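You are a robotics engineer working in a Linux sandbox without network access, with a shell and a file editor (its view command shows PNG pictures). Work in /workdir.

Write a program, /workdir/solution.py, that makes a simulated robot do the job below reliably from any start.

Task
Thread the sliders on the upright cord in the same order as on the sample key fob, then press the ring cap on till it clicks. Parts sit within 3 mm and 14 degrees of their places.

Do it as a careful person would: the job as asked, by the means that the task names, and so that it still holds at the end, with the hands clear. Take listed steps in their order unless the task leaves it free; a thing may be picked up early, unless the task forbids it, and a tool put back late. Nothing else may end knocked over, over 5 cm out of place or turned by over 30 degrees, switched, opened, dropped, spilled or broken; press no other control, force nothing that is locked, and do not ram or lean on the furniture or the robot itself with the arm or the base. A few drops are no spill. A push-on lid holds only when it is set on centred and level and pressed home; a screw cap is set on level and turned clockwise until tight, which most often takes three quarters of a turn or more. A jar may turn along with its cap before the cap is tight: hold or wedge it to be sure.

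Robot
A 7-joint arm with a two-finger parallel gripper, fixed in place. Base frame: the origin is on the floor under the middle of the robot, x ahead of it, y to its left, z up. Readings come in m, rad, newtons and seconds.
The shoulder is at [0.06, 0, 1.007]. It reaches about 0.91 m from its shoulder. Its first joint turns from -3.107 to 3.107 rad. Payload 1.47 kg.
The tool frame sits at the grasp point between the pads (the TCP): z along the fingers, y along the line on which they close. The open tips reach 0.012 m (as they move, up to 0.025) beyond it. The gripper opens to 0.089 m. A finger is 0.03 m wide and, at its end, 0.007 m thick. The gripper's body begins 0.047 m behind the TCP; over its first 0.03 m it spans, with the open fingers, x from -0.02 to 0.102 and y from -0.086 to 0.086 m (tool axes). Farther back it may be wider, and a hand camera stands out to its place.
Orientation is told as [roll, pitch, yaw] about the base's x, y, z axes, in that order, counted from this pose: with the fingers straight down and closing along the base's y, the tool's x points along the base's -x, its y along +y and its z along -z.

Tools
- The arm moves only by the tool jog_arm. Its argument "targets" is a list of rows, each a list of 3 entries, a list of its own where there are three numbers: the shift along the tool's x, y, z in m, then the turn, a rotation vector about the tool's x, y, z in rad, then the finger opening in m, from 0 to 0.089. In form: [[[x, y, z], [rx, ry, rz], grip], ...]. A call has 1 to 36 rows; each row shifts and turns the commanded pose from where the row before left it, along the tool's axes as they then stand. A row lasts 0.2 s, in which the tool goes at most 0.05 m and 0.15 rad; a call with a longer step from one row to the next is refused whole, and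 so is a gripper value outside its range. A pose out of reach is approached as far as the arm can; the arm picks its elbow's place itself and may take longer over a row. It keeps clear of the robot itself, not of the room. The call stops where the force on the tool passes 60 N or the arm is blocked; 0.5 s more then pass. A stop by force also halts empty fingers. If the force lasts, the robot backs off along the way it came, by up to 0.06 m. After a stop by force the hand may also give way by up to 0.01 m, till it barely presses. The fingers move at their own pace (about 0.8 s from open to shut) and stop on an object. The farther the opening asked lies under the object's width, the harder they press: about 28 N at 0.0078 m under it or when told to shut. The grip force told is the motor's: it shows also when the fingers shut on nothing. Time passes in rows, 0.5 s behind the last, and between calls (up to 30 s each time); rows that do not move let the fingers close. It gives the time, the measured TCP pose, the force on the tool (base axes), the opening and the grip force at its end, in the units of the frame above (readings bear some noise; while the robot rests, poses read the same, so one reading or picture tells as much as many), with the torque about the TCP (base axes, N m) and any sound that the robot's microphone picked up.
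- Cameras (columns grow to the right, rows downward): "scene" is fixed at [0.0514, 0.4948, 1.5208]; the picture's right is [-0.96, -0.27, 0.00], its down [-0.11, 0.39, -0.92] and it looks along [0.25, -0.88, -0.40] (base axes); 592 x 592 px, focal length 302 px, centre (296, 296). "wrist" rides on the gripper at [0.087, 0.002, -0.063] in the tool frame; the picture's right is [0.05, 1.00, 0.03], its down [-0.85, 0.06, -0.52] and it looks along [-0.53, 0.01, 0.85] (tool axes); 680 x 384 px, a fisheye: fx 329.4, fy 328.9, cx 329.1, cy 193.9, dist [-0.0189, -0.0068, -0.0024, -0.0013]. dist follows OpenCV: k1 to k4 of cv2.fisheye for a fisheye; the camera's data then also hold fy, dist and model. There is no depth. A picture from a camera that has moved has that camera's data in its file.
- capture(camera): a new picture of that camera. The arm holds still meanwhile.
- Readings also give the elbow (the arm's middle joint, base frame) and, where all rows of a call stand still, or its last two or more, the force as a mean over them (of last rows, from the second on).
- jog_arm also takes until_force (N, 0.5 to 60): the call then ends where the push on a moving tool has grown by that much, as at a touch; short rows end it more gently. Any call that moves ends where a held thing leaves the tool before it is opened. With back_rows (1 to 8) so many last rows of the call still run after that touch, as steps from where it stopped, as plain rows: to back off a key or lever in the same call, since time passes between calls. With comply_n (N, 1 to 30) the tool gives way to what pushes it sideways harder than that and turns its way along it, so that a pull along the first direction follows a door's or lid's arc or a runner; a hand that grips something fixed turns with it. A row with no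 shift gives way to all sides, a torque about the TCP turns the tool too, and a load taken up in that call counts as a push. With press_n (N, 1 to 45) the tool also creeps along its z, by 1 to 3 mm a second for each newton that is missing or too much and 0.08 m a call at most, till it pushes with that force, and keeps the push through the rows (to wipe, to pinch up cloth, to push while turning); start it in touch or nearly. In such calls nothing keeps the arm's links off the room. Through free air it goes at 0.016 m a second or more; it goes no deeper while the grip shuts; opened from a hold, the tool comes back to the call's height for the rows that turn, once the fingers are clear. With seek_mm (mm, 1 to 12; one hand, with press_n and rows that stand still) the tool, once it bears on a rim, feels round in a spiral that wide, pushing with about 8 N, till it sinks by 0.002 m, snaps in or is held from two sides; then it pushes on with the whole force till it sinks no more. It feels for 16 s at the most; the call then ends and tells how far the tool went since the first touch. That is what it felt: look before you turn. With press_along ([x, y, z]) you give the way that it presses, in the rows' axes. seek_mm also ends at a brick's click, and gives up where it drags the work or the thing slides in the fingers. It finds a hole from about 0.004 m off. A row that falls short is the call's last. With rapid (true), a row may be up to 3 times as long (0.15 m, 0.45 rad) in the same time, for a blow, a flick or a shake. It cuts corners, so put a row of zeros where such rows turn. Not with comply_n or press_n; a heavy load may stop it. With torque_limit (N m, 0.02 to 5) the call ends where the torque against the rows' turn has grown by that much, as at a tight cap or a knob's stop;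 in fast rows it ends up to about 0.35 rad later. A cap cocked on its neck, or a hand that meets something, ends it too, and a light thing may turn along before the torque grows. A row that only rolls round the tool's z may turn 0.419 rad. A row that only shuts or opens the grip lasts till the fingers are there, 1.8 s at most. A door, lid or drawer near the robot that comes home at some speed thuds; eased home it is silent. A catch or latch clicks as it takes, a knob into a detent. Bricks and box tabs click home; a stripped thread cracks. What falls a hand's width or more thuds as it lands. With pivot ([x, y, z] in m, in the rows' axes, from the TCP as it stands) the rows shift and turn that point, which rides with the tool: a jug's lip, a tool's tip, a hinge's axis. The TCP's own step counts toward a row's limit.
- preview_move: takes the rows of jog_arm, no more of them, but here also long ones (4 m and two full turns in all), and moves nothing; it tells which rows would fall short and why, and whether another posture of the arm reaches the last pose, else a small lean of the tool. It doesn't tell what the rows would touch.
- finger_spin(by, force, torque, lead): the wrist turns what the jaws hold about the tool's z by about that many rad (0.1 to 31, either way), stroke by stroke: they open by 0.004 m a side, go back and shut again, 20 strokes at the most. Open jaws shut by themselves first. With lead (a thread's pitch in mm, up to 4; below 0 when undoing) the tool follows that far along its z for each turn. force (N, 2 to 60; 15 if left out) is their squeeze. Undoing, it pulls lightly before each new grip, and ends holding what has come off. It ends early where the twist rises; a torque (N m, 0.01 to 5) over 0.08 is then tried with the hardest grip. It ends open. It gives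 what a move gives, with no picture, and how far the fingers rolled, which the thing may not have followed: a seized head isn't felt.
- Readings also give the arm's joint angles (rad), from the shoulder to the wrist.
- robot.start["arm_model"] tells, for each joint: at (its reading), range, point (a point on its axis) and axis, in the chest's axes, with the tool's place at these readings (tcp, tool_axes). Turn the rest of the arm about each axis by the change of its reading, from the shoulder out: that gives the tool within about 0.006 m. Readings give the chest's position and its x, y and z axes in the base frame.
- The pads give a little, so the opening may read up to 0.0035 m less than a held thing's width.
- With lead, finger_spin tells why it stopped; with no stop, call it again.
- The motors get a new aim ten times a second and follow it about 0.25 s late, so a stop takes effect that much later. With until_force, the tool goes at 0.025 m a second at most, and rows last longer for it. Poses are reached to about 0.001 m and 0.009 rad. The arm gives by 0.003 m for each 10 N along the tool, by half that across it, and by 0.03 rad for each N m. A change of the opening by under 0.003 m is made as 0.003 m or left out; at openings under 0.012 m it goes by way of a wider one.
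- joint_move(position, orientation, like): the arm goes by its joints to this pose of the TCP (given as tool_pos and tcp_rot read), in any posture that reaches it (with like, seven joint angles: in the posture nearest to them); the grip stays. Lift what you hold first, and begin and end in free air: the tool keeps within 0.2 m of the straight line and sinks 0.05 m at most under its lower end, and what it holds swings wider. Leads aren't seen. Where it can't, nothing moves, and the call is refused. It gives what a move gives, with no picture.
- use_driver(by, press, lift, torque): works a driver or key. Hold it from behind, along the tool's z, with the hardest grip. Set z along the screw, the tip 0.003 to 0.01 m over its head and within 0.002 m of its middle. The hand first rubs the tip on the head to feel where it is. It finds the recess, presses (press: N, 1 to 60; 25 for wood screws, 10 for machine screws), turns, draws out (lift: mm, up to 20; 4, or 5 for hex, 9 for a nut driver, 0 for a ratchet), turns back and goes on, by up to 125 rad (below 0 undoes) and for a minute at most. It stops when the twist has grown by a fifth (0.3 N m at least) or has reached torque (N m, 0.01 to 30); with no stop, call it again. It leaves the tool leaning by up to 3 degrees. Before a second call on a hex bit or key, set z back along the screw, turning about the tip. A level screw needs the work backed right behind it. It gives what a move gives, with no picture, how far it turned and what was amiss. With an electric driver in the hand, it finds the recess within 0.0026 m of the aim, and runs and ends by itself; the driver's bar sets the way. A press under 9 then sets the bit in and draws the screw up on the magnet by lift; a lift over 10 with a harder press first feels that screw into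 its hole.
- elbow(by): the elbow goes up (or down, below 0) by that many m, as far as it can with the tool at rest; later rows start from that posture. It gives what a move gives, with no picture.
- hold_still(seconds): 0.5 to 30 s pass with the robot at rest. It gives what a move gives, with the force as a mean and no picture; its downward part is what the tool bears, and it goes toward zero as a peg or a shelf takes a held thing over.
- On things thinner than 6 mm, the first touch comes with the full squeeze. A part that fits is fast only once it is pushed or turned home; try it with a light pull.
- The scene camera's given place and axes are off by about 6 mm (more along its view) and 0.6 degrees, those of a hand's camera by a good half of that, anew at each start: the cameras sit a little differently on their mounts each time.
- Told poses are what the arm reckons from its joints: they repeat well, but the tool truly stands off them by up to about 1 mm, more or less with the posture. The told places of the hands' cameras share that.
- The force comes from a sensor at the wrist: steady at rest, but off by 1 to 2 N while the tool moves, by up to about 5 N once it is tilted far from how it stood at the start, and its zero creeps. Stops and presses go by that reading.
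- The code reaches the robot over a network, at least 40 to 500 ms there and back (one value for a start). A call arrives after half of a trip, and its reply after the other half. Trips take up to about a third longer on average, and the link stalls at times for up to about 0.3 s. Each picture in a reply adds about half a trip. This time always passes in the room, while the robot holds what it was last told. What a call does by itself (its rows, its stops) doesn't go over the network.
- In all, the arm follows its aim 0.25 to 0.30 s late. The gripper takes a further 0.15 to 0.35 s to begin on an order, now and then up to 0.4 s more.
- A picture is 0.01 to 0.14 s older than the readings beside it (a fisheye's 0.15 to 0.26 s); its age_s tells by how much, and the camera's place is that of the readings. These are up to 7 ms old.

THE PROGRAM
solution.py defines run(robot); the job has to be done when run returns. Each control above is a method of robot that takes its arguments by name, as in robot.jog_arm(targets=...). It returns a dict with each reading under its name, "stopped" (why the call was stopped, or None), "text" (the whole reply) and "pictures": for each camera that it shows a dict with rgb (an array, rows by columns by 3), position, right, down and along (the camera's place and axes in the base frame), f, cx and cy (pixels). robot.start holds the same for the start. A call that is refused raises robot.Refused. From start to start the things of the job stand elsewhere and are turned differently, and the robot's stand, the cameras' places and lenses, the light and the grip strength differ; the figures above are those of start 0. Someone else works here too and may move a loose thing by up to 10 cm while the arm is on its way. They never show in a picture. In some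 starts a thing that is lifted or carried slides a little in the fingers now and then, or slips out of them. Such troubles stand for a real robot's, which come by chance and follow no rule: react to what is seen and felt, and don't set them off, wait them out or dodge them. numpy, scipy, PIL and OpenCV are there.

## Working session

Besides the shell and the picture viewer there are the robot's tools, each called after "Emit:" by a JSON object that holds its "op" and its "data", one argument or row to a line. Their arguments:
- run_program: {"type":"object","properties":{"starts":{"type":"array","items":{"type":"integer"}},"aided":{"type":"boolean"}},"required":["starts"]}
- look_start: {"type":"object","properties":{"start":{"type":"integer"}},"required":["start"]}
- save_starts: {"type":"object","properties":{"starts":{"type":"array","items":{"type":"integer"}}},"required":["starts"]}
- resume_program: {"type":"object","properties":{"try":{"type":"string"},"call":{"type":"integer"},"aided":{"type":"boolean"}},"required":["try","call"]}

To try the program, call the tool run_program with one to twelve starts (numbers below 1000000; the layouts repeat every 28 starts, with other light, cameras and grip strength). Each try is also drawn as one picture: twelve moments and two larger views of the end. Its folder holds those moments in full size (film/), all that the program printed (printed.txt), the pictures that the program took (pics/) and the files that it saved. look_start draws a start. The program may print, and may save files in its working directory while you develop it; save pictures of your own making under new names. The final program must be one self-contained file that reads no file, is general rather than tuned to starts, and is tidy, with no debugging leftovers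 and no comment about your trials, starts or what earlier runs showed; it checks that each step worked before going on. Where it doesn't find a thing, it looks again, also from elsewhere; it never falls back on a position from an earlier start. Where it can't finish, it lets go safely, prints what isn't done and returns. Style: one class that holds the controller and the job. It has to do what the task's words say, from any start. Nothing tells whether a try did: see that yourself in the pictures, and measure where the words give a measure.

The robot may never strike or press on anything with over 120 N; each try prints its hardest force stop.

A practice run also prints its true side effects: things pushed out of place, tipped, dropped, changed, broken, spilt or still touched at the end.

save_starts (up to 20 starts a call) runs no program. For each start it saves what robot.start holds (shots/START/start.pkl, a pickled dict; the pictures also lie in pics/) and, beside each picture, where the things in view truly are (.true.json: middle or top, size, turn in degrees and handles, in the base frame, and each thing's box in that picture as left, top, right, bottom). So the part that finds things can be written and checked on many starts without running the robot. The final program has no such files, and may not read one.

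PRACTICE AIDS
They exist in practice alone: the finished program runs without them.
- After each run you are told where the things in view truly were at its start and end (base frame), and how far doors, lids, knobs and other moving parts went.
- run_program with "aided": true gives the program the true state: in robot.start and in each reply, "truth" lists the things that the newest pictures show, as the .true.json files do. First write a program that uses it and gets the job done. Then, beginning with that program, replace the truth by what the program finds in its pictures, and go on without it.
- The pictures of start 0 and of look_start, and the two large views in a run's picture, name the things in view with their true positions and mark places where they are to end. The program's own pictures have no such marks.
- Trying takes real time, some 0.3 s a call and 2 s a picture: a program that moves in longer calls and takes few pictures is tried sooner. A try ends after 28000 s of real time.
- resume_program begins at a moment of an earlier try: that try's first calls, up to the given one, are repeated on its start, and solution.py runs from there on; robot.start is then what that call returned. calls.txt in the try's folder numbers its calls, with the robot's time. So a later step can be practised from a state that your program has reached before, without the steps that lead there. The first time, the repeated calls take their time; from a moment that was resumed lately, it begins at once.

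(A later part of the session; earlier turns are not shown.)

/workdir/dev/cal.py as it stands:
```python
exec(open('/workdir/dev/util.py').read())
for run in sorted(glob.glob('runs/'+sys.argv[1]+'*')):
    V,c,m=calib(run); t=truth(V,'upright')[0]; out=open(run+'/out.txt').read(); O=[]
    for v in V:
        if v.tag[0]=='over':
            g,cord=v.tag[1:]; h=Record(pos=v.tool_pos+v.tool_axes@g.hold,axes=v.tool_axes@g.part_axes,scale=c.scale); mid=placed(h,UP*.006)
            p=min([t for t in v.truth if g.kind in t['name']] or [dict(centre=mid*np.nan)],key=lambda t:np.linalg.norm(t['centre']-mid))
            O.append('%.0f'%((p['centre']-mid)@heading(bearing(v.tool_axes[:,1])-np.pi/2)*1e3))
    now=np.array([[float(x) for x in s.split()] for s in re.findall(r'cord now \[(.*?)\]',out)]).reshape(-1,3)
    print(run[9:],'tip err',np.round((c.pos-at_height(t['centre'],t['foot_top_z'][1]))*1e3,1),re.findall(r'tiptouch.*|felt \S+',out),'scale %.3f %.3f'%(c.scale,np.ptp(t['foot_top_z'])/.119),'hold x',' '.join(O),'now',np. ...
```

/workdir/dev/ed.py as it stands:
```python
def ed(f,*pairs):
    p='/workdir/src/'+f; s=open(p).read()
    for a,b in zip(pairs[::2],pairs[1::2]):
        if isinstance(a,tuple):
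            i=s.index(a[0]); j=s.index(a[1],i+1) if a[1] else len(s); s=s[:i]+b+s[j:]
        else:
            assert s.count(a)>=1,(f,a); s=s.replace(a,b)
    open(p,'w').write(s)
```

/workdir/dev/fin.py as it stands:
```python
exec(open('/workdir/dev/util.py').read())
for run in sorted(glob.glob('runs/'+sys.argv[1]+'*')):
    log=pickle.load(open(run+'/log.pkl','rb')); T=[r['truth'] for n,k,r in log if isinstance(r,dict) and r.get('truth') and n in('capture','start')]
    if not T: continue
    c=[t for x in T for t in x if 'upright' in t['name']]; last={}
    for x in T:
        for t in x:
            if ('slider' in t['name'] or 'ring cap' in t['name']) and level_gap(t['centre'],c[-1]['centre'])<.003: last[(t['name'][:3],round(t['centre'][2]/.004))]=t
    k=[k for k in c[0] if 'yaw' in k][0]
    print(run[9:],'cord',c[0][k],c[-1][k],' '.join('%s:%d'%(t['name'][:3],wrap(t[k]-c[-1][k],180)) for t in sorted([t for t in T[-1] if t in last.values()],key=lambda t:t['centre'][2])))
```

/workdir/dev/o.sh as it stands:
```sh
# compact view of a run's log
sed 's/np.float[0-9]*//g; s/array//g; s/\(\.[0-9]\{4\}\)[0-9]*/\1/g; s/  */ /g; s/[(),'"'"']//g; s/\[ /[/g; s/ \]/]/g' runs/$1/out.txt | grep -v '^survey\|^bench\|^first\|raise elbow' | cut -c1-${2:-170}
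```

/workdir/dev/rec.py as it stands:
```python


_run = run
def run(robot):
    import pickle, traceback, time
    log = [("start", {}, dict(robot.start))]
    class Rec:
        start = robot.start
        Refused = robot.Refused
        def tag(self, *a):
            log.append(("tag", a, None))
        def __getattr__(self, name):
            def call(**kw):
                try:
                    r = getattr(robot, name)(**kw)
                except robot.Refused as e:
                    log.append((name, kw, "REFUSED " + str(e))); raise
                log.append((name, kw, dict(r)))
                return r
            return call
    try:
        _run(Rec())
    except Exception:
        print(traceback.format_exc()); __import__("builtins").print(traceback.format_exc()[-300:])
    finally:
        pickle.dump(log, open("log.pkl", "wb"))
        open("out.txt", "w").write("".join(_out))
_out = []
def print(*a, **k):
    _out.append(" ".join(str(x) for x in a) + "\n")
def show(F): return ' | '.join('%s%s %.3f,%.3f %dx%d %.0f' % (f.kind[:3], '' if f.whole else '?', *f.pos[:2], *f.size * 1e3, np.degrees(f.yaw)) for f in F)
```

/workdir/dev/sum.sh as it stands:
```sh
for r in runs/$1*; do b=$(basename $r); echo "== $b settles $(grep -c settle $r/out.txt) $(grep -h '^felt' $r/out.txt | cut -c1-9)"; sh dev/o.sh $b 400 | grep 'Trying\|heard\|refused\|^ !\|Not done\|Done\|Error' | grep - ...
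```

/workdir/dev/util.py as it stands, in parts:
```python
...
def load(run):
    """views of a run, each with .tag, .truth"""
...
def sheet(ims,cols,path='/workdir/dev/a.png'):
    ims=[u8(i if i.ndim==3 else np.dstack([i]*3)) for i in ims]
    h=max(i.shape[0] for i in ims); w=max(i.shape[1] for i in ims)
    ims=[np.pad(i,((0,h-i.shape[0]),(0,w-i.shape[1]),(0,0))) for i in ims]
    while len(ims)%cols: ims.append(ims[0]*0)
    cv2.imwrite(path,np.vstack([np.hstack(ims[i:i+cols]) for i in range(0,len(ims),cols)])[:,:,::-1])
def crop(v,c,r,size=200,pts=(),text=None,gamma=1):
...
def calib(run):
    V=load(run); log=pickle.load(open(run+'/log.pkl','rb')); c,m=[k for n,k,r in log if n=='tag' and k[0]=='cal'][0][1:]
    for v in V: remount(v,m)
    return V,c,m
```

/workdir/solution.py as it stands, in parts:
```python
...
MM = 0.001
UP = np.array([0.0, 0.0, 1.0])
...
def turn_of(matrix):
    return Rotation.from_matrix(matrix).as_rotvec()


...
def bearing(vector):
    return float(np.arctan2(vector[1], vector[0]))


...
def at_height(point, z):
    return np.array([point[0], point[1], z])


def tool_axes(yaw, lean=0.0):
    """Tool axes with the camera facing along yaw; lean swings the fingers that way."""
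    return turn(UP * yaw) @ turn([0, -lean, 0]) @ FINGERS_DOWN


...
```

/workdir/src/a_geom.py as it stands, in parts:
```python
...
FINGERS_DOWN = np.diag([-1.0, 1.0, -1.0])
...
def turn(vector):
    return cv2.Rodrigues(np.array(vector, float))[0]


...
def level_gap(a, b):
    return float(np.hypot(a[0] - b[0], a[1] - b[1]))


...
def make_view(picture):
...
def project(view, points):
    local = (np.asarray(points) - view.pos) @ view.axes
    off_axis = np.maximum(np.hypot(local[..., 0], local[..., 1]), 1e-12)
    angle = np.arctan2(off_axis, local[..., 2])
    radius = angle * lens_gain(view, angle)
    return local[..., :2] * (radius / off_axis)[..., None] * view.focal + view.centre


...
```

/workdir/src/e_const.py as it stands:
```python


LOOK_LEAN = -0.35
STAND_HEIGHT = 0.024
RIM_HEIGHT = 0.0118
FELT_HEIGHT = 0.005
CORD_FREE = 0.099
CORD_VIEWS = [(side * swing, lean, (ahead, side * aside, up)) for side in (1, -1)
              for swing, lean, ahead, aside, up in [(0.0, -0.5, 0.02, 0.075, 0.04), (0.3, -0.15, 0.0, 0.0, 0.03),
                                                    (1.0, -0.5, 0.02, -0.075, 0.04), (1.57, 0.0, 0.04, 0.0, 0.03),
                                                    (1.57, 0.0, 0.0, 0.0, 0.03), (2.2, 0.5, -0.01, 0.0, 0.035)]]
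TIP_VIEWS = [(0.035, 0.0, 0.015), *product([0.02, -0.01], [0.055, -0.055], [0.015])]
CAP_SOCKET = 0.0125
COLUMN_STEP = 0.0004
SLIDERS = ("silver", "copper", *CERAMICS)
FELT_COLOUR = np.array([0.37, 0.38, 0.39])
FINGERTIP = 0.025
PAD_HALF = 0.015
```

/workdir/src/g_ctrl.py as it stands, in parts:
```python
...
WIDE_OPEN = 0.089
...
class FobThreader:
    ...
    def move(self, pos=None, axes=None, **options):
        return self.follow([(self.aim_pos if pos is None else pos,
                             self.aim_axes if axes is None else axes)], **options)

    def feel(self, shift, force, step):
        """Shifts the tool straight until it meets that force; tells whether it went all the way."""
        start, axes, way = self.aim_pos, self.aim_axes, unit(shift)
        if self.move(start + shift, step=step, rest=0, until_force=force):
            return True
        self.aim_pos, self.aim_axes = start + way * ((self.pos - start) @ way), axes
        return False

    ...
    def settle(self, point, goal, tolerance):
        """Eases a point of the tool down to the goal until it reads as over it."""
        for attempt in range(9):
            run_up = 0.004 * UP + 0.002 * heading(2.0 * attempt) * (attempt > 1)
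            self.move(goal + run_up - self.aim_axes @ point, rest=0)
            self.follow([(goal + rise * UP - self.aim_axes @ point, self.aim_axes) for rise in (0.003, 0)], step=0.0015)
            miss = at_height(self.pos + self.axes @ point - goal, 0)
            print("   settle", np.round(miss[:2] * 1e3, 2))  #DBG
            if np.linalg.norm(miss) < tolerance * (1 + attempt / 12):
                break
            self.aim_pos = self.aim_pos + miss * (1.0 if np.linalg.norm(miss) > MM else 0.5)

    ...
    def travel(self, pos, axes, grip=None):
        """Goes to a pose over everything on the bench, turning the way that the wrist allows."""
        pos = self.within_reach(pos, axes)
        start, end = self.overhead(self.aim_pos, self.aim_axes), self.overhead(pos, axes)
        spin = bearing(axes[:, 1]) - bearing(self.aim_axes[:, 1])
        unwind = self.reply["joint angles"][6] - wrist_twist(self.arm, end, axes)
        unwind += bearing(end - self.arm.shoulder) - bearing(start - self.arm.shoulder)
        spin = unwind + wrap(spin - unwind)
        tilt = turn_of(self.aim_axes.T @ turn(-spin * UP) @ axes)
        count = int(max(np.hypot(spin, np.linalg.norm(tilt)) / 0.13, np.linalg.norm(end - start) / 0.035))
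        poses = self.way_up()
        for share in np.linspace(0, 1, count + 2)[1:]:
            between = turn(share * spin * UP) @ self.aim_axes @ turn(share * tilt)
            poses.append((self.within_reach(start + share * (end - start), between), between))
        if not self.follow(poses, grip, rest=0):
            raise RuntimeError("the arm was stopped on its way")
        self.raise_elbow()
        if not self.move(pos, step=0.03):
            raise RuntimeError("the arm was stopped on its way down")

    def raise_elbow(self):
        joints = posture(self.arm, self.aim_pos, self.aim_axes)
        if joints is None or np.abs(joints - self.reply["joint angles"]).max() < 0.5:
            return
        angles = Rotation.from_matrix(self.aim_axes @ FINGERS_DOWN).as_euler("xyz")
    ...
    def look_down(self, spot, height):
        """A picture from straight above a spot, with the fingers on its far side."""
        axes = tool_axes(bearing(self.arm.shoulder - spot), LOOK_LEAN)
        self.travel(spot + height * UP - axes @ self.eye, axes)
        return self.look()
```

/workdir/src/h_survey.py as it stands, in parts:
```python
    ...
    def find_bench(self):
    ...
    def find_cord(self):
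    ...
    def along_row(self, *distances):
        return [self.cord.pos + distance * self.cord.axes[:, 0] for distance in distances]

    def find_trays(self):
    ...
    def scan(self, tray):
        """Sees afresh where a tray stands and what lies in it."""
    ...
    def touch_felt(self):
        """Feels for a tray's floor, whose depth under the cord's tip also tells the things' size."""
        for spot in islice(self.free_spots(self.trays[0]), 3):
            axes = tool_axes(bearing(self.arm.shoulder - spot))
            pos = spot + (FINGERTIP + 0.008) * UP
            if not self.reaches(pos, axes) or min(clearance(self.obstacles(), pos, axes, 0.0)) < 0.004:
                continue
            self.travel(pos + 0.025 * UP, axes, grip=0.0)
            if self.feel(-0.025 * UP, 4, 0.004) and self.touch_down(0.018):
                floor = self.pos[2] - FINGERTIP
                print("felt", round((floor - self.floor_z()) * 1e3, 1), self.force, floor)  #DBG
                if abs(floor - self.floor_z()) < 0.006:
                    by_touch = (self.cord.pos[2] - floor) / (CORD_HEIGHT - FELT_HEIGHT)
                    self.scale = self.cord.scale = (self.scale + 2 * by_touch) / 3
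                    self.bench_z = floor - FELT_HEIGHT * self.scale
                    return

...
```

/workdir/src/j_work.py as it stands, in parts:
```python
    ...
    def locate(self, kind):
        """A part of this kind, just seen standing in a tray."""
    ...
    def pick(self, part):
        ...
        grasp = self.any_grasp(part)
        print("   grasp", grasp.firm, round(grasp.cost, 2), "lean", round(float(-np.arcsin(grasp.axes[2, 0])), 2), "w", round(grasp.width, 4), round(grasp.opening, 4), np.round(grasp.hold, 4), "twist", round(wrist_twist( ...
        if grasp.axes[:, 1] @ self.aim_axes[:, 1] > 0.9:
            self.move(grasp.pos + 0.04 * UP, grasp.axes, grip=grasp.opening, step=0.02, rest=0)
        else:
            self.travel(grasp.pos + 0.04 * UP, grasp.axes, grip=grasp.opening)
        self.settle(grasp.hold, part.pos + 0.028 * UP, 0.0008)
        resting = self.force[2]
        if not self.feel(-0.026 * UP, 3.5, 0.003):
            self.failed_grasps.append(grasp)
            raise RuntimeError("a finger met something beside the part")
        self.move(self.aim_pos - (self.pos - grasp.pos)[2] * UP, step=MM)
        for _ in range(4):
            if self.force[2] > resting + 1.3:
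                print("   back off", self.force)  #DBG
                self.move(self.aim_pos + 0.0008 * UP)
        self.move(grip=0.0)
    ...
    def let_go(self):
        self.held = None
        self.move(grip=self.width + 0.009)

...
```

Emit:
{"op": "run_program", "data": {
  "starts": [113,115,116,117,121,122,124,126],
  "aided": true
}}

```text
start 113: the program ran to its end; ended at 777 s after 386 calls; force stops 0; side effects: none; picture: runs/017_start113/film.png
truly, at the start (base frame, m): silver grooved slider middle [0.566, -0.34, 0.806], turned -141.0 degrees; teal ceramic slider middle [0.549, 0.029, 0.807], turned -169.0 degrees; white ceramic slider middle [0.614, -0.325, 0.807], turned 114.0 degrees; copper crystal slider middle [0.561, 0.063, 0.808], turned -119.0 degrees; red ceramic slider middle [0.616, 0.099, 0.807], turned 178.0 degrees; teal ceramic slider middle [0.589, 0.01, 0.807], turned -71.0 degrees; silver grooved slider middle [0.55, -0.31, 0.806], turned -34.0 degrees; ring cap middle [0.526, -0.297, 0.812], turned 77.0 degrees; blue ceramic slider middle [0.559, -0.007, 0.807], turned -89.0 degrees; bead tray middle [0.584, 0.04, 0.802], turned -89.0 degrees; upright leather cord middle [0.614, -0.182, 0.857], turned -96.0 degrees
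truly, at the end (base frame, m): silver grooved slider middle [0.615, -0.182, 0.893], turned -95.0 degrees; teal ceramic slider middle [0.615, -0.182, 0.883], turned 88.0 degrees; white ceramic slider middle [0.614, -0.183, 0.846], turned 84.0 degrees; copper crystal slider middle [0.615, -0.182, 0.859], turned -97.0 degrees; red ceramic slider middle [0.614, -0.182, 0.872], turned 82.0 degrees; teal ceramic slider middle [0.615, -0.182, 0.835], turned 84.0 degrees; ring cap middle [0.615, -0.182, 0.911], turned 83.0 degrees; findings tray middle [0.559, -0.327, 0.802], turned -143.0 degrees; glue cap middle [0.816, -0.132, 0.858], turned -69.0 degrees; blue ceramic slider middle [0.558, -0.007, 0.807], turned -89.0 degrees; polishing cloth middle [0.789, -0.233, 0.797], its own corners [[0.725, -0.169, 0.797], [0.727, -0.292, 0.798], [0.85, -0.295, 0.797], [0.848, -0.172, 0.797]], 100% lying open; glue bottle middle [0.816, -0.132, 0.833], turned -69.0 degrees; bronze ribbed magnetic clasp half middle [0.774, -0.033, 0.802], turned -114.0 degrees; bead tray middle [0.584, 0.04, 0.802], turned -89.0 degrees; bronze plain magnetic clasp half middle [0.778, -0.023, 0.802], turned 103.0 degrees; silver ribbed magnetic clasp half middle [0.822, 0.017, 0.802], turned -82.0 degrees
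truly, parts that move: turntable switch slides from 0 (shut) to 26 (open) mm: 0 at the start, 0 to 0 on the way, 0 at the end; cutter handle turns from 0 (shut) to 30 (open) degrees: 0 at the start, 0 to 0 on the way, 0 at the end

start 115: the program ran to its end; ended at 619 s after 374 calls; force stops 0; side effects: none; picture: runs/017_start115/film.png
truly, at the start (base frame, m): silver grooved slider middle [0.565, -0.431, 0.818], turned -77.0 degrees; teal ceramic slider middle [0.671, -0.133, 0.819], turned -128.0 degrees; white ceramic slider middle [0.641, -0.377, 0.819], turned -58.0 degrees; copper crystal slider middle [0.639, -0.458, 0.821], turned -79.0 degrees; red ceramic slider middle [0.693, -0.037, 0.819], turned 94.0 degrees; teal ceramic slider middle [0.608, -0.05, 0.819], turned 84.0 degrees; silver grooved slider middle [0.587, -0.395, 0.818], turned 64.0 degrees; ring cap middle [0.621, 0.001, 0.825], turned 135.0 degrees; blue ceramic slider middle [0.61, -0.114, 0.819], turned -101.0 degrees; upright leather cord middle [0.672, -0.271, 0.871], turned -94.0 degrees; bead tray middle [0.645, -0.069, 0.814], turned -101.0 degrees
truly, at the end (base frame, m): silver grooved slider middle [0.672, -0.271, 0.907], turned 91.0 degrees; teal ceramic slider middle [0.672, -0.271, 0.848], turned -99.0 degrees; white ceramic slider middle [0.672, -0.27, 0.86], turned -96.0 degrees; copper crystal slider middle [0.671, -0.271, 0.873], turned -95.0 degrees; red ceramic slider middle [0.672, -0.271, 0.886], turned 87.0 degrees; teal ceramic slider middle [0.672, -0.271, 0.897], turned 89.0 degrees; ring cap middle [0.672, -0.271, 0.926], turned -95.0 degrees; glue cap middle [0.845, -0.226, 0.872], turned -42.0 degrees; findings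 tray middle [0.613, -0.414, 0.815], turned -103.0 degrees; bronze ribbed magnetic clasp half middle [0.798, -0.18, 0.814], turned -140.0 degrees; glue bottle middle [0.845, -0.226, 0.846], turned -42.0 degrees; blue ceramic slider middle [0.61, -0.113, 0.819], turned -101.0 degrees; bronze plain magnetic clasp half middle [0.806, -0.173, 0.814], turned -143.0 degrees; polishing cloth middle [0.848, -0.317, 0.81], its own corners [[0.782, -0.254, 0.81], [0.787, -0.377, 0.811], [0.91, -0.378, 0.81], [0.905, -0.254, 0.81]], 100% lying open; bead tray middle [0.645, -0.069, 0.814], turned -101.0 degrees; leather bangle middle [0.856, -0.473, 0.817], turned -109.0 degrees
truly, parts that move: turntable switch slides from 0 (shut) to 25 (open) mm: 0 at the start, 0 to 0 on the way, 0 at the end; turntable plate turns from 0 (shut) to 360 (open) degrees: 0 at the start, 0 to 0 on the way, 0 at the end

start 116: the program ran to its end; ended at 711 s after 344 calls; force stops 0; side effects: none; picture: runs/017_start116/film.png
truly, at the start (base frame, m): silver grooved slider middle [0.526, -0.439, 0.818], turned -17.0 degrees; teal ceramic slider middle [0.525, -0.123, 0.819], turned -99.0 degrees; white ceramic slider middle [0.575, -0.019, 0.819], turned -26.0 degrees; copper crystal slider middle [0.608, -0.472, 0.821], turned 113.0 degrees; red ceramic slider middle [0.601, -0.422, 0.819], turned -100.0 degrees; teal ceramic slider middle [0.6, -0.12, 0.819], turned 39.0 degrees; silver grooved slider middle [0.571, -0.478, 0.818], turned -108.0 degrees; ring cap middle [0.535, -0.036, 0.825], turned -163.0 degrees; blue ceramic slider middle [0.556, -0.152, 0.819], turned -76.0 degrees; upright leather cord middle [0.627, -0.291, 0.876], turned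 -93.0 degrees; bead tray middle [0.57, -0.097, 0.814], turned -76.0 degrees; findings tray middle [0.573, -0.464, 0.814], turned -86.0 degrees
truly, at the end (base frame, m): silver grooved slider middle [0.627, -0.291, 0.916], turned -97.0 degrees; teal ceramic slider middle [0.628, -0.29, 0.905], turned 91.0 degrees; white ceramic slider middle [0.627, -0.291, 0.864], turned -86.0 degrees; copper crystal slider middle [0.628, -0.291, 0.878], turned -95.0 degrees; red ceramic slider middle [0.628, -0.291, 0.892], turned 88.0 degrees; teal ceramic slider middle [0.628, -0.291, 0.851], turned -104.0 degrees; silver grooved slider middle [0.627, -0.291, 0.84], turned -92.0 degrees; ring cap middle [0.627, -0.291, 0.936], turned 86.0 degrees; upright leather cord middle [0.627, -0.291, 0.876], turned -95.0 degrees; blue ceramic slider middle [0.556, -0.152, 0.819], turned -76.0 degrees; findings tray middle [0.573, -0.464, 0.814], turned -86.0 degrees; bead tray middle [0.57, -0.097, 0.814], turned -76.0 degrees; glue cap middle [0.831, -0.223, 0.877], turned -66.0 degrees; polishing cloth middle [0.804, -0.332, 0.809], its own corners [[0.737, -0.271, 0.809], [0.746, -0.394, 0.81], [0.869, -0.392, 0.809], [0.86, -0.268, 0.809]], 100% lying open; glue bottle middle [0.831, -0.223, 0.849], turned -66.0 degrees; bronze ribbed magnetic clasp half middle [0.779, -0.133, 0.814], turned -113.0 degrees
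truly, parts that move: turntable switch slides from 0 (shut) to 24 (open) mm: 0 at the start, 0 to 0 on the way, 0 at the end

start 117: the program ran to its end; ended at 738 s after 408 calls; force stops 0; side effects: none; picture: runs/017_start117/film.png
truly, at the start (base frame, m): silver grooved slider middle [0.564, 0.208, 0.802], turned 43.0 degrees; teal ceramic slider middle [0.647, 0.1, 0.803], turned -70.0 degrees; white ceramic slider middle [0.619, 0.19, 0.803], turned -57.0 degrees; copper crystal slider middle [0.618, -0.222, 0.805], turned -15.0 degrees; red ceramic slider middle [0.677, -0.191, 0.803], turned -53.0 degrees; teal ceramic slider middle [0.57, 0.146, 0.803], turned 46.0 degrees; silver grooved slider middle [0.642, -0.268, 0.801], turned -23.0 degrees; ring cap middle [0.608, -0.268, 0.809], turned 49.0 degrees
truly, at the end (base frame, m): teal ceramic slider middle [0.657, -0.09, 0.888], turned -83.0 degrees; white ceramic slider middle [0.657, -0.089, 0.847], turned -85.0 degrees; copper crystal slider middle [0.657, -0.09, 0.862], turned -85.0 degrees; red ceramic slider middle [0.657, -0.09, 0.876], turned -83.0 degrees; teal ceramic slider middle [0.658, -0.09, 0.835], turned -83.0 degrees; silver grooved slider middle [0.657, -0.09, 0.9], turned -86.0 degrees; ring cap middle [0.657, -0.09, 0.919], turned 95.0 degrees; glue cap middle [0.841, 0.0, 0.861], turned -51.0 degrees; findings tray middle [0.636, -0.233, 0.797], turned -98.0 degrees; blue ceramic slider middle [0.592, 0.091, 0.803], turned -71.0 degrees; glue bottle middle [0.841, 0.0, 0.832], turned -51.0 degrees; polishing cloth middle [0.838, -0.107, 0.793], its own corners [[0.763, -0.056, 0.793], [0.788, -0.176, 0.794], [0.91, -0.157, 0.793], [0.885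, -0.036, 0.793]], 100% lying open; bronze ribbed magnetic clasp half middle [0.786, 0.086, 0.798], turned -105.0 degrees; bronze plain magnetic clasp half middle [0.789, 0.097, 0.798], turned -110.0 degrees; bead tray middle [0.598, 0.143, 0.797], turned -71.0 degrees; leather bangle middle [0.887, -0.254, 0.799], turned -92.0 degrees
truly, parts that move: turntable switch slides from 0 (shut) to 23 (open) mm: 0 at the start, 0 to 0 on the way, 0 at the end; turntable plate turns from 0 (shut) to 360 (open) degrees: 0 at the start, 0 to 0 on the way, 0 at the end

start 121: the program ran to its end; ended at 610 s after 330 calls; force stops 0; side effects: none; picture: runs/017_start121/film.png
truly, at the start (base frame, m): silver grooved slider middle [0.522, -0.039, 0.813], turned 16.0 degrees; teal ceramic slider middle [0.626, -0.4, 0.814], turned -137.0 degrees; copper crystal slider middle [0.658, -0.462, 0.816], turned -99.0 degrees; red ceramic slider middle [0.537, -0.102, 0.814], turned 105.0 degrees; teal ceramic slider middle [0.588, 0.014, 0.814], turned -32.0 degrees; silver grooved slider middle [0.571, -0.447, 0.813], turned -177.0 degrees; ring cap middle [0.599, -0.486, 0.82], turned -25.0 degrees; upright leather cord middle [0.625, -0.265, 0.873], turned -90.0 degrees
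truly, at the end (base frame, m): silver grooved slider middle [0.625, -0.265, 0.836], turned -88.0 degrees; teal ceramic slider middle [0.625, -0.264, 0.902], turned -90.0 degrees; white ceramic slider middle [0.625, -0.264, 0.86], turned 91.0 degrees; copper crystal slider middle [0.624, -0.265, 0.875], turned -89.0 degrees; red ceramic slider middle [0.625, -0.264, 0.89], turned -91.0 degrees; teal ceramic slider middle [0.625, -0.264, 0.847], turned -89.0 degrees; silver grooved slider middle [0.625, -0.264, 0.914], turned 88.0 degrees; ring cap middle [0.625, -0.264, 0.935], turned -90.0 degrees; upright leather cord middle [0.625, -0.264, 0.873], turned -90.0 degrees; blue ceramic slider middle [0.57, -0.121, 0.814], turned -66.0 degrees; findings tray middle [0.615, -0.441, 0.808], turned -72.0 degrees; glue cap middle [0.807, -0.191, 0.874], turned -81.0 degrees; glue bottle middle [0.807, -0.191, 0.845], turned -81.0 degrees; bead tray middle [0.574, -0.064, 0.808], turned -66.0 degrees; polishing cloth middle [0.803, -0.298, 0.804], its own corners [[0.733, -0.24, 0.804], [0.747, -0.363, 0.805], [0.87, -0.355, 0.804], [0.856, -0.232, 0.804]], 100% lying open; bronze ribbed magnetic clasp half middle [0.735, -0.076, 0.809], turned -105.0 degrees
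truly, parts that move: turntable switch slides from 0 (shut) to 25 (open) mm: 0 at the start, 0 to 0 on the way, 0 at the end

start 122: the program ran to its end; ended at 580 s after 341 calls; force stops 0; side effects: none; picture: runs/017_start122/film.png
truly, at the start (base frame, m): silver grooved slider middle [0.561, 0.185, 0.81], turned -104.0 degrees; teal ceramic slider middle [0.639, 0.136, 0.811], turned -148.0 degrees; white ceramic slider middle [0.706, -0.235, 0.811], turned 52.0 degrees; copper crystal slider middle [0.673, -0.259, 0.813], turned 84.0 degrees; red ceramic slider middle [0.571, 0.142, 0.811], turned 93.0 degrees; teal ceramic slider middle [0.616, 0.215, 0.811], turned 22.0 degrees; silver grooved slider middle [0.653, -0.193, 0.81], turned -135.0 degrees; ring cap middle [0.713, -0.264, 0.817], turned 53.0 degrees; findings tray middle [0.681, -0.234, 0.806], turned -79.0 degrees; upright leather cord middle [0.667, -0.073, 0.866], turned -83.0 degrees; sample key fob middle [0.675, -0.405, 0.868], turned -99.0 degrees
truly, at the end (base frame, m): teal ceramic slider middle [0.667, -0.073, 0.893], turned 95.0 degrees; white ceramic slider middle [0.667, -0.073, 0.854], turned -79.0 degrees; copper crystal slider middle [0.667, -0.074, 0.868], turned -82.0 degrees; red ceramic slider middle [0.667, -0.074, 0.881], turned 102.0 degrees; teal ceramic slider middle [0.666, -0.073, 0.842], turned -85.0 degrees; silver grooved slider middle [0.667, -0.073, 0.904], turned -84.0 degrees; ring cap middle [0.667, -0.073, 0.924], turned -82.0 degrees; findings tray middle [0.681, -0.234, 0.806], turned -78.0 degrees; blue ceramic slider middle [0.602, 0.099, 0.811], turned -73.0 degrees; glue cap middle [0.859, 0.056, 0.867],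 turned -18.0 degrees; polishing cloth middle [0.848, -0.085, 0.801], its own corners [[0.772, -0.036, 0.801], [0.801, -0.156, 0.802], [0.922, -0.132, 0.801], [0.892, -0.012, 0.801]], 100% lying open; glue bottle middle [0.859, 0.056, 0.839], turned -18.0 degrees; bead tray middle [0.613, 0.153, 0.806], turned -73.0 degrees; bronze ribbed magnetic clasp half middle [0.816, 0.115, 0.806], turned -63.0 degrees; bronze plain magnetic clasp half middle [0.811, 0.124, 0.806], turned -49.0 degrees; leather bangle middle [0.864, -0.245, 0.807], turned -3.0 degrees
truly, parts that move: turntable switch slides from 0 (shut) to 26 (open) mm: 0 at the start, 0 to 0 on the way, 0 at the end

start 124: the program ran to its end; ended at 675 s after 350 calls; force stops 0; side effects: none; picture: runs/017_start124/film.png
truly, at the start (base frame, m): silver grooved slider middle [0.507, 0.04, 0.818], turned 140.0 degrees; teal ceramic slider middle [0.517, -0.002, 0.819], turned -149.0 degrees; white ceramic slider middle [0.551, -0.057, 0.819], turned 31.0 degrees; copper crystal slider middle [0.461, -0.411, 0.822], turned 82.0 degrees; red ceramic slider middle [0.476, -0.377, 0.82], turned 82.0 degrees; teal ceramic slider middle [0.588, 0.026, 0.819], turned 73.0 degrees; silver grooved slider middle [0.426, -0.376, 0.819], turned 35.0 degrees; ring cap middle [0.499, -0.41, 0.826], turned 33.0 degrees; blue ceramic slider middle [0.507, -0.066, 0.819], turned -99.0 degrees; bead tray middle [0.54, -0.021, 0.815], turned -99.0 degrees
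truly, at the end (base frame, m): teal ceramic slider middle [0.562, -0.241, 0.848], turned 89.0 degrees; white ceramic slider middle [0.562, -0.241, 0.859], turned -95.0 degrees; copper crystal slider middle [0.562, -0.241, 0.872], turned -94.0 degrees; red ceramic slider middle [0.561, -0.241, 0.885], turned 86.0 degrees; teal ceramic slider middle [0.562, -0.241, 0.896], turned 86.0 degrees; silver grooved slider middle [0.562, -0.241, 0.906], turned 86.0 degrees; ring cap middle [0.562, -0.241, 0.924], turned 87.0 degrees; glue cap middle [0.661, -0.149, 0.872], turned -94.0 degrees; glue bottle middle [0.661, -0.149, 0.846], turned -94.0 degrees; blue ceramic slider middle [0.507, -0.066, 0.819], turned -99.0 degrees; polishing cloth middle [0.737, -0.287, 0.81], its own corners [[0.672, -0.225, 0.81], [0.677, -0.348, 0.811], [0.8, -0.349, 0.81], [0.795, -0.225, 0.81]], 100% lying open; findings tray middle [0.466, -0.409, 0.815], turned -82.0 degrees; bronze ribbed magnetic clasp half middle [0.717, -0.088, 0.815], turned -114.0 degrees; bead tray middle [0.54, -0.021, 0.815], turned -99.0 degrees; bronze plain magnetic clasp half middle [0.722, -0.078, 0.815], turned -80.0 degrees; leather bangle middle [0.746, -0.458, 0.816], turned -69.0 degrees
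truly, parts that move: turntable switch slides from 0 (shut) to 24 (open) mm: 0 at the start, 0 to 0 on the way, 0 at the end; cutter handle turns from 0 (shut) to 30 (open) degrees: -0 at the start, -0 to -0 on the way, -0 at the end; turntable plate turns from 0 (shut) to 360 (open) degrees: 0 at the start, 0 to 0 on the way, 0 at the end

start 126: the program ran to its end; ended at 573 s after 344 calls; force stops 0; side effects: none; picture: runs/017_start126/film.png
truly, at the start (base frame, m): silver grooved slider middle [0.508, 0.036, 0.817], turned 80.0 degrees; teal ceramic slider middle [0.479, -0.397, 0.818], turned 47.0 degrees; white ceramic slider middle [0.557, -0.086, 0.818], turned 102.0 degrees; copper crystal slider middle [0.469, -0.438, 0.82], turned 119.0 degrees; red ceramic slider middle [0.549, 0.037, 0.818], turned -20.0 degrees; teal ceramic slider middle [0.499, -0.019, 0.818], turned 173.0 degrees; silver grooved slider middle [0.42, -0.376, 0.817], turned 100.0 degrees; ring cap middle [0.431, -0.464, 0.824], turned 59.0 degrees; blue ceramic slider middle [0.495, -0.088, 0.818], turned -93.0 degrees; bead tray middle [0.523, -0.038, 0.813], turned -93.0 degrees; upright leather cord middle [0.56, -0.227, 0.877], turned -97.0 degrees; glue cap middle [0.731, -0.127, 0.878], turned -108.0 degrees; bronze ribbed magnetic clasp half middle [0.689, -0.088, 0.812], turned -152.0 degrees; silver ribbed magnetic clasp half middle [0.711, -0.008, 0.812], turned -116.0 degrees; silver plain magnetic clasp half middle [0.716, 0.002, 0.812], turned -102.0 degrees
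truly, at the end (base frame, m): teal ceramic slider middle [0.561, -0.227, 0.907], turned 85.0 degrees; white ceramic slider middle [0.561, -0.227, 0.864], turned 78.0 degrees; copper crystal slider middle [0.56, -0.227, 0.879], turned -97.0 degrees; red ceramic slider middle [0.56, -0.227, 0.894], turned -96.0 degrees; teal ceramic slider middle [0.56, -0.227, 0.851], turned 83.0 degrees; silver grooved slider middle [0.56, -0.227, 0.919], turned -95.0 degrees; ring cap middle [0.56, -0.227, 0.939], turned 83.0 degrees; glue cap middle [0.731, -0.127, 0.878], turned -108.0 degrees; blue ceramic slider middle [0.495, -0.088, 0.818], turned -94.0 degrees; glue bottle middle [0.731, -0.127, 0.849], turned -108.0 degrees; polishing cloth middle [0.735, -0.279, 0.807], its own corners [[0.671, -0.215, 0.807], [0.672, -0.338, 0.808], [0.795, -0.343, 0.807], [0.794, -0.219, 0.807]], 100% lying open; bronze ribbed magnetic clasp half middle [0.689, -0.088, 0.812], turned -152.0 degrees; bead tray middle [0.523, -0.039, 0.813], turned -94.0 degrees; bronze plain magnetic clasp half middle [0.699, -0.083, 0.812], turned -138.0 degrees; findings tray middle [0.465, -0.417, 0.812], turned -89.0 degrees; silver ribbed magnetic clasp half middle [0.711, -0.008, 0.812], turned -116.0 degrees
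truly, parts that move: turntable switch slides from 0 (shut) to 25 (open) mm: 0 at the start, 0 to 0 on the way, 0 at the end
```

```bash
cd /workdir && sh dev/sum.sh 017 | grep -v push; python3 dev/cal.py 017; python3 dev/fin.py 017
```

```text
== 017_start113 settles 45 felt -0.3
      1 Trying again: a finger met something beside the part.
      1  ! 771.9 None [heard: snap] [0.21 0.56 16.22] 0.0
      1 Done
== 017_start115 settles 39 felt -0.9
      1  ! 616.2 stopped in row 5: the arm was blocked; the commanded pose is now the measured one [heard: snap] [0.31 -0.1 40.63] 0.0
      1 Done
== 017_start116 settles 29 felt -2.3
      1 Trying again: a finger met something beside the part.
      1  ! 698.1 None [heard: snap] [-0.56 1.7 5.66] 0.0108
      1 Done
== 017_start117 settles 45 felt -0.7
      1 Trying again: the fingers did not close on the copper part.
      1 Trying again: a finger met something beside the part.
      1  ! 733.8 None [heard: snap] [0.42 0.74 10.95] 0.0
      1 Done
== 017_start121 settles 27 felt -2.4
      1  ! 597.8 None [heard: snap] [0.07 -0.76 5.01] 0.0112
      1 Done
== 017_start122 settles 31 felt -3.3
      1  ! 577.2 None [heard: snap] [-0.06 -0.13 5.69] 0.0
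      1 Done
== 017_start124 settles 25 felt -0.9
      1 Trying again: the fingers did not close on the silver part.
      1  ! 671.1 None [heard: snap] [0.79 0.01 8.46] 0.0
      1 Done
== 017_start126 settles 27 felt -0.6
      1  ! 569.7 None [heard: snap] [-0.19 0.28 15.38] 0.0
      1 Done
start113 tip err [ 0.5 -2.  -2.2] ['felt -0.3'] scale 0.886 0.899 hold x 2 2 1 -2 2 0 1 2 now [0.52 0.56]
start115 tip err [-0.4  0.1 -0.2] ['felt -0.9'] scale 0.913 0.908 hold x 1 -0 -0 0 0 -1 0 0 now [0.78 0.26]
start116 tip err [ 0.6  0.9 -0.6] ['felt -2.3'] scale 1.003 1.000 hold x -1 0 -0 1 -1 -0 0 -0 now [0.26 0.4 ]
start117 tip err [-0.   0.4  0.1] ['felt -0.7'] scale 1.007 1.000 hold x 0 0 0 -1 -0 -0 -0 -0 now [0.43 0.31]
start121 tip err [-0.4  0.7  0.3] ['felt -2.4'] scale 1.037 1.034 hold x -1 0 -1 -1 -0 -0 0 1 now [0.41 0.31]
start122 tip err [-0.5 -0.4 -0.2] ['felt -3.3'] scale 0.961 0.966 hold x -0 0 0 0 -1 1 0 1 now [0.35 0.3 ]
start124 tip err [ 0.1 -1.   0.1] ['felt -0.9'] scale 0.899 0.899 hold x 0 0 0 -1 0 1 0 0 now [0.43 0.21]
start126 tip err [-0.2  0.4 -1.1] ['felt -0.6'] scale 1.041 1.042 hold x -0 -0 -1 -0 -0 -0 -1 -0 now [0.63 0.25]
start113 cord -96.0 -96.0 tea:0 whi:0 cop:-1 red:-2 tea:4 sil:1 rin:-1
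start115 cord -94.0 -94.0 tea:-5 whi:-2 cop:-1 red:1 tea:3 sil:5 rin:-1
start116 cord -93.0 -95.0 sil:3 tea:-9 whi:9 cop:0 red:3 tea:6 sil:-2 rin:1
start117 cord -85.0 -85.0 tea:2 whi:0 cop:0 red:2 tea:2 sil:-1 rin:0
start121 cord -90.0 -90.0 sil:2 tea:1 whi:1 cop:1 red:-1 tea:0 sil:-2 rin:0
start122 cord -83.0 -85.0 sil:13 tea:0 whi:6 cop:3 red:7 tea:0 sil:1 rin:3
start124 cord -94.0 -94.0 tea:3 whi:-1 cop:0 red:0 tea:0 sil:0 rin:1
start126 cord -97.0 -97.0 sil:0 tea:0 whi:-5 cop:0 red:1 tea:2 sil:2 rin:0
```

```bash
cd /workdir && cat > dev/met.py <<'E'
exec(open('/workdir/dev/util.py').read())
ims=[]
for run in sorted(glob.glob('runs/'+sys.argv[1]+'*')):
    log=pickle.load(open(run+'/log.pkl','rb')); T=[i for i,l in enumerate(log) if l[0]=='tag']
    for a,b in zip(T,T[1:]):
        if log[a][1][0]=='close' and log[b][1][0]!='held':
            part,g=log[a][1][1:]; cap=[l for l in log[a:b] if l[0]=='capture'][0][2]; r=log[b-1][2]
            nxt=[l[2] for i in T if i>a and log[i][1][0]=='close' for l in log[i:i+8] if l[0]=='capture'][:1] or [cap]
            near=lambda x:min([t for t in x.get('truth',[]) if part.kind in t['name']] or [dict(centre=np.zeros(3),yaw=0)],key=lambda t:level_gap(t['centre'],part.pos))
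            print(run[9:],part.kind,'moved',np.round((np.array(near(nxt[0])['centre'])-near(cap)['centre'])*1e3),near(nxt[0])['yaw']-near(cap)['yaw'],'stop-grasp',np.round((r['tool_pos']-g.pos)*1e3,1),r['force'],r['gripper_width'],'cost %.2f lean %.2f'%(g.cost,-g.axes[2,0]))
            for x in (cap,nxt[0]):
                v=make_view(x['pictures']['wrist']); ims.append(crop(v,project(v,part.pos),90,200))
sheet(ims,6)
E
rm dev/a.png; python3 dev/met.py 017
```

```text
start113 teal moved [0. 1. 0.] 0.0 stop-grasp [ 0.6 -1.2 -0.5] [0.3, 0.0, 0.5] 0.0228 cost 0.04 lean -0.00
start116 teal moved [0. 0. 0.] 0.0 stop-grasp [ 0.3  0.1 -1. ] [0.0, 1.2, 0.1] 0.0244 cost 2.22 lean -0.00
start117 copper moved [ 53. -12.   0.] -1.0 stop-grasp [ 1.1 -0.3  0.2] [-0.3, 0.3, 0.7] 0.0199 cost 0.28 lean -0.00
start117 silver moved [0. 0. 0.] 0.0 stop-grasp [ 0.8 -0.4 -0.7] [-0.5, 0.3, 1.4] 0.0199 cost 0.61 lean -0.00
start124 silver moved [ 24. -73.   0.] -1.0 stop-grasp [-0.1  0.2  0. ] [0.8, -0.2, 1.1] 0.0189 cost 0.67 lean -0.00
```

```bash
cd /workdir && python3 - <<'E'
exec(open('dev/util.py').read())
for run in sorted(glob.glob('runs/01[67]*')):
    log=pickle.load(open(run+'/log.pkl','rb')); out=open(run+'/out.txt').read()
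    fl=float(re.findall(r'felt .*\] (\S+)',out)[0])
    Z=[t['foot_top_z'][0] for n,k,r in log[:150] if n=='capture' for t in r['truth'] if 'slider' in t['name']]
    T=[i for i,l in enumerate(log) if l[0]=='tag' and l[1][0]=='held']; O=[]
    for i in T:
        g=log[i][1][2]; j=max(j for j in range(i) if log[j][0]=='jog_arm' and log[j][1].get('until_force')==3.5)
        O.append([(log[q][2]['tool_pos'][2]-g.pos[2])*1e3 for q in (j-1,j,j+1,i-1)])
    print(run[9:],'floor err %.1f'%((fl-np.mean(Z))*1e3),np.round(np.mean(O,0),1),np.round(np.min(O,0),1),'backoffs',out.count('back off'))
E
```

```text
start112 floor err -2.3 [27.2  1.   0.2  0.2] [25.3 -0.4 -0.5 -0.5] backoffs 0
start114 floor err -3.4 [27.2  0.6  0.4  0.5] [24.6 -2.2 -0.3 -0.1] backoffs 0
start118 floor err -3.0 [27.3  1.2 -0.   0. ] [25.7 -0.6 -0.3 -0.2] backoffs 0
start113 floor err -4.1 [26.6  0.8 -0.  -0. ] [24.3 -0.6 -0.6 -0.6] backoffs 1
start115 floor err -4.2 [26.2  0.1  0.1  0.1] [25.5 -0.5 -0.4 -0.2] backoffs 1
start116 floor err -5.1 [27.5  1.2  0.3  0.2] [26.  -0.4 -0.4 -0.3] backoffs 0
start117 floor err -3.5 [26.4  0.4  0.1  0.2] [23.1 -2.9 -0.4 -0.2] backoffs 0
start121 floor err -4.8 [27.4  1.4  0.  -0. ] [26.4  0.4 -0.4 -0.6] backoffs 0
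start122 floor err -3.9 [26.  -0.3 -0.1 -0.1] [24.6 -2.1 -0.6 -0.5] backoffs 0
start124 floor err -3.5 [27.4  1.2  0.1  0.2] [26.3  0.5 -0.5 -0.4] backoffs 0
start126 floor err -4.8 [28.1  1.8  0.   0.1] [27.4  1.1 -0.5 -0.4] backoffs 0
```

```bash
cd /workdir && python3 - <<'E'
exec(open('dev/util.py').read())
E=[]
for run in sorted(glob.glob('runs/01[67]*')):
    log=pickle.load(open(run+'/log.pkl','rb')); out=open(run+'/out.txt').read()
    fl=float(re.findall(r'felt .*\] (\S+)',out)[0])
    Z=[(t['foot_top_z'][0]+t['centre'][2]-t['size'][2]/2)/2 for n,k,r in log[:75] if n=='capture' for t in r['truth'] if 'slider' in t['name']]
    E.append(round((fl-np.mean(Z))*1e3,1))
print(np.array(E))
log=pickle.load(open('runs/017_start117/log.pkl','rb'))
P=np.array(log[0][2]['tool_pos']); A=Rotation.from_euler('xyz',log[0][2]['tcp_rot']).as_matrix()@FINGERS_DOWN; s=''
for n,k,r in log:
    if n=='tag': s+=' '+k[0][:4]+':'
    if n=='jog_arm':
        for a,b,_ in k['targets']: P=P+A@a; A=A@turn(b)
    if n in('jog_arm','joint_move'):
        if r['stopped'] or n=='joint_move': P=np.array(r['tool_pos']); A=Rotation.from_euler('xyz',r['tcp_rot']).as_matrix()@FINGERS_DOWN; s+=' S' if r['stopped'] else ' J'
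        elif not np.any(k['targets'][-1][0]): s+=' %.0f'%((r['tool_pos'][2]-P[2])*1e3)
print(s[:1100])
E
```

```text
[ 0.1 -0.2 -0.4 -0.9 -0.8 -1.2 -1.  -0.9 -0.9 -0.2 -1.4]
 0 J 0 -0 -0 0 cord: 0 1 1 1 0 1 0 0 0 0 1 0 0 cal: 0 J 0 scan: 0 scan: -0 -0 S 0 0 0 1 2 -2 samp: J -1 -1 clut: scan: J 0 clos: 1 1 1 1 held: chec: -1 0 -0 0 -0 over: in: -0 stac: -1 scan: 0 clos: -1 0 0 -0 0 held: chec: 0 -1 -1 -1 over: in: -0 stac: -1 scan: -0 clos: -0 0 -0 0 held: chec: -1 -0 -1 -0 -0 -1 over: in: -1 stac: -1 scan: -3 crys: -2 -3 clos: -3 -3 -2 -2 -2 stac: -3 scan: -3 crys: -3 -3 clos: -4 -3 -4 -3 held: chec: -3 -3 -3 over: in: -4 stac: -4 scan: -5 clos: -4 -4 -3 -3 held: chec: -3 -4 -4 -3 over: in: -5 stac: -6 scan: -5 clos: -4 -4 -4 -4 held: chec: -5 -5 -5 -5 -4 -5 -4 -5 over: in: -5 stac: -6 scan: -6 clos: -6 -6 S stac: 0 scan: -0 clos: -1 -1 -0 -0 held: chec: 1 0 0 0 over: in: -0 stac: -0 scan: -1 clos: -1 -1 -1 -1 -1 -0 held: chec: -1 -0 0 -1 over: in: -0 0 -0 1 2 4 5 0 0 stac: -1 -1 -1 -1 S 2 5 7 9 -0 pres: 1
```

```bash
cd /workdir && python3 - <<'E'
exec(open('dev/ed.py').read())
ed('g_ctrl.py',
'''            raise RuntimeError("the arm was stopped on its way down")
''','''            raise RuntimeError("the arm was stopped on its way down")
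        if np.linalg.norm(self.pos - pos) > 0.0016 or np.linalg.norm(turn_of(self.axes.T @ axes)) > 0.015:
            print("   resync", np.round((self.pos - pos) * 1e3, 1), np.round(turn_of(self.axes.T @ axes), 3))  #DBG
            self.aim_pos, self.aim_axes = self.pos, self.axes
            self.move(pos, axes)
''',
'''            miss = at_height(self.pos + self.axes @ point - goal, 0)
            print("   settle", np.round(miss[:2] * 1e3, 2))  #DBG
            if np.linalg.norm(miss) < tolerance * (1 + attempt / 12):
                break
            self.aim_pos = self.aim_pos + miss * (1.0 if np.linalg.norm(miss) > MM else 0.5)''',
'''            miss = self.pos + self.axes @ point - goal
            print("   settle", np.round(miss * 1e3, 2))  #DBG
            if np.linalg.norm(miss[:2]) < tolerance * (1 + attempt / 12):
                break
            self.aim_pos = self.aim_pos + miss * (1.0 if np.linalg.norm(miss[:2]) > MM else 0.5)''')
ed('h_survey.py','floor = self.pos[2] - FINGERTIP','floor = self.pos[2] - FINGERTIP + FELT_GIVE')
ed('e_const.py','CORD_FREE =','FELT_GIVE = 0.0006\nCORD_FREE =')
ed('j_work.py','if not self.feel(-0.026 * UP, 3.5, 0.003):','if not self.feel((grasp.pos[2] + 0.002 - self.pos[2]) * UP, 3.5, 0.003) and self.pos[2] > grasp.pos[2] + 0.002:')
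E
cat > dev/drop.py <<'E'

def job(self):
    self.find_bench(); self.find_cord(); self.find_trays(); self.touch_felt()
    c=self.cord; X,Y=c.axes[:,0],c.axes[:,1]
    spots=[self.trays[0].pos, c.pos+.085*X+.02*Y, c.pos-.07*X+.05*Y, self.trays[1].pos, c.pos+.025*X, c.pos-.06*Y, None, self.trays[0].pos]
    if c.pos[1]<-.2: spots=spots[::-1]
    for kind,spot in zip(["silver","teal","white","copper","red","cap","blue","silver"],spots):
        try:
            self.pick(self.locate(kind))
            if spot is not None: self.travel(at_height(spot,self.safe_z),tool_axes(bearing(self.arm.shoulder-spot),-.7))
            self.let_go()
        except RuntimeError as e:
            print(e); self.held=None
    for t in self.trays: self.scan(t)
    self.robot.tag("bench"); self.move(grip=WIDE_OPEN)
    T=[]
    for p in self.along_row(-.2,0,.2):
        self.look_down(at_height(p,self.bench_z),.28)
        for t in self.robot.capture(camera="scene")["truth"]+self.robot.capture(camera="wrist")["truth"]:
            if ("slider" in t["name"] or "ring cap" in t["name"]) and all(level_gap(t["centre"],u["centre"])>.003 for u in T): T.append(t)
    for t in T:
        self.robot.tag("stray",t); p=np.array(t["centre"])
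        self.look_down(p,.16 if level_gap(p,c.pos)>.17 else .27)
FobThreader.job=job
E
cat src/*.py dev/drop.py dev/rec.py > solution.py; python3 -c "import solution"
```

```text
(no output)
```

Emit:
{"op": "run_program", "data": {
  "starts": [117,126],
  "aided": true
}}

```text
start 117: the program ran to its end; ended at 209 s after 116 calls; force stops 0; side effects: fob slider0 was dropped, not set down; picture: runs/018_start117/film.png
truly, at the start (base frame, m): silver grooved slider middle [0.564, 0.208, 0.802], turned 43.0 degrees; teal ceramic slider middle [0.647, 0.1, 0.803], turned -70.0 degrees; white ceramic slider middle [0.619, 0.19, 0.803], turned -57.0 degrees; copper crystal slider middle [0.618, -0.222, 0.805], turned -15.0 degrees; red ceramic slider middle [0.677, -0.191, 0.803], turned -53.0 degrees; teal ceramic slider middle [0.57, 0.146, 0.803], turned 46.0 degrees; silver grooved slider middle [0.642, -0.268, 0.801], turned -23.0 degrees; ring cap middle [0.608, -0.268, 0.809], turned 49.0 degrees
truly, at the end (base frame, m): silver grooved slider middle [0.574, 0.127, 0.802], turned -26.0 degrees; teal ceramic slider middle [0.833, -0.229, 0.798], turned 170.0 degrees; white ceramic slider middle [0.738, -0.16, 0.8], turned 172.0 degrees; copper crystal slider middle [0.618, -0.222, 0.805], turned -15.0 degrees; red ceramic slider middle [0.677, -0.191, 0.803], turned -53.0 degrees; teal ceramic slider middle [0.569, 0.149, 0.803], turned 47.0 degrees; silver grooved slider middle [0.642, -0.268, 0.801], turned -23.0 degrees; ring cap middle [0.608, -0.268, 0.809], turned 49.0 degrees; findings tray middle [0.636, -0.233, 0.797], turned -98.0 degrees; upright leather cord middle [0.657, -0.09, 0.86], turned -85.0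 degrees; sample key fob middle [0.679, -0.428, 0.862], turned -69.0 degrees; polishing cloth middle [0.838, -0.107, 0.793], its own corners [[0.763, -0.056, 0.793], [0.788, -0.176, 0.794], [0.91, -0.157, 0.793], [0.885, -0.036, 0.793]], 100% lying open; leather bangle middle [0.841, -0.357, 0.799], turned 30.0 degrees; leather bangle middle [0.887, -0.254, 0.799], turned -92.0 degrees; blue ceramic slider middle [0.591, 0.091, 0.803], turned -71.0 degrees; glue cap middle [0.841, 0.0, 0.861], turned -51.0 degrees
File "solution.py", line 1136, in threading_axes
    flips = [0.0, np.pi] if grasp.kind != "copper" else [0.0 if self.crystals_front else np.pi]
                                                                ^^^^^^^^^^^^^^^^^^^
AttributeError: 'FobThreader' object has no attribute 'crystals_front'

start 126: the program ran to its end; ended at 178 s after 112 calls; force stops 0; side effects: none; picture: runs/018_start126/film.png
truly, at the start (base frame, m): silver grooved slider middle [0.508, 0.036, 0.817], turned 80.0 degrees; teal ceramic slider middle [0.479, -0.397, 0.818], turned 47.0 degrees; white ceramic slider middle [0.557, -0.086, 0.818], turned 102.0 degrees; copper crystal slider middle [0.469, -0.438, 0.82], turned 119.0 degrees; red ceramic slider middle [0.549, 0.037, 0.818], turned -20.0 degrees; teal ceramic slider middle [0.499, -0.019, 0.818], turned 173.0 degrees; silver grooved slider middle [0.42, -0.376, 0.817], turned 100.0 degrees; ring cap middle [0.431, -0.464, 0.824], turned 59.0 degrees; blue ceramic slider middle [0.495, -0.088, 0.818], turned -93.0 degrees; bead tray middle [0.523, -0.038, 0.813], turned -93.0 degrees; upright leather cord middle [0.56, -0.227, 0.877], turned -97.0 degrees; glue cap middle [0.731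, -0.127, 0.878], turned -108.0 degrees; bronze ribbed magnetic clasp half middle [0.689, -0.088, 0.812], turned -152.0 degrees; silver ribbed magnetic clasp half middle [0.711, -0.008, 0.812], turned -116.0 degrees; silver plain magnetic clasp half middle [0.716, 0.002, 0.812], turned -102.0 degrees
truly, at the end (base frame, m): silver grooved slider middle [0.436, -0.045, 0.814], turned 88.0 degrees; teal ceramic slider middle [0.479, -0.397, 0.818], turned 47.0 degrees; white ceramic slider middle [0.41, -0.197, 0.813], turned 94.0 degrees; copper crystal slider middle [0.469, -0.438, 0.82], turned 119.0 degrees; red ceramic slider middle [0.549, 0.037, 0.818], turned -20.0 degrees; teal ceramic slider middle [0.53, -0.08, 0.818], turned 172.0 degrees; silver grooved slider middle [0.42, -0.376, 0.817], turned 100.0 degrees; ring cap middle [0.431, -0.464, 0.824], turned 59.0 degrees; findings tray middle [0.465, -0.417, 0.812], turned -89.0 degrees; sample key fob middle [0.476, -0.562, 0.879], turned -104.0 degrees; upright leather cord middle [0.56, -0.227, 0.877], turned -97.0 degrees; gift box lid middle [0.641, -0.645, 0.832], turned -58.0 degrees; gift box middle [0.641, -0.645, 0.821], turned -58.0 degrees; leather bangle middle [0.754, -0.419, 0.814], turned -24.0 degrees; blue ceramic slider middle [0.494, -0.087, 0.818], turned -94.0 degrees; leather bangle middle [0.74, -0.549, 0.814], turned -9.0 degrees
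File "solution.py", line 1136, in threading_axes
    flips = [0.0, np.pi] if grasp.kind != "copper" else [0.0 if self.crystals_front else np.pi]
                                                                ^^^^^^^^^^^^^^^^^^^
AttributeError: 'FobThreader' object has no attribute 'crystals_front'
```

```bash
cd /workdir && rm dev/a.png; grep -h "resync\|^the\|^no" runs/018*/out.txt | head; python3 - <<'E'
exec(open('dev/util.py').read())
ims=[]
for run in sorted(glob.glob('runs/018*')):
    V,c,m=calib(run)
    for v in V:
        if v.tag[0]=='stray':
            t=v.tag[1]; ims.append(crop(v,project(v,np.array(t['centre'])),45,150,text='%s %d'%(t['name'][:6],t['tilt']),gamma=.7))
sheet(ims,9)
E
```

```text
   resync [-0.1  0.5  1.5] [ 0.002  0.    -0.   ]
the fingers did not close on the teal partTraceback (most recent call last):
  File "<stdin>", line 8, in <module>
  File "<string>", line 23, in sheet
ValueError: max() iterable argument is empty
```

View /workdir/dev/a.png

```text
The path /workdir/dev/a.png does not exist. Please provide a valid path.
```

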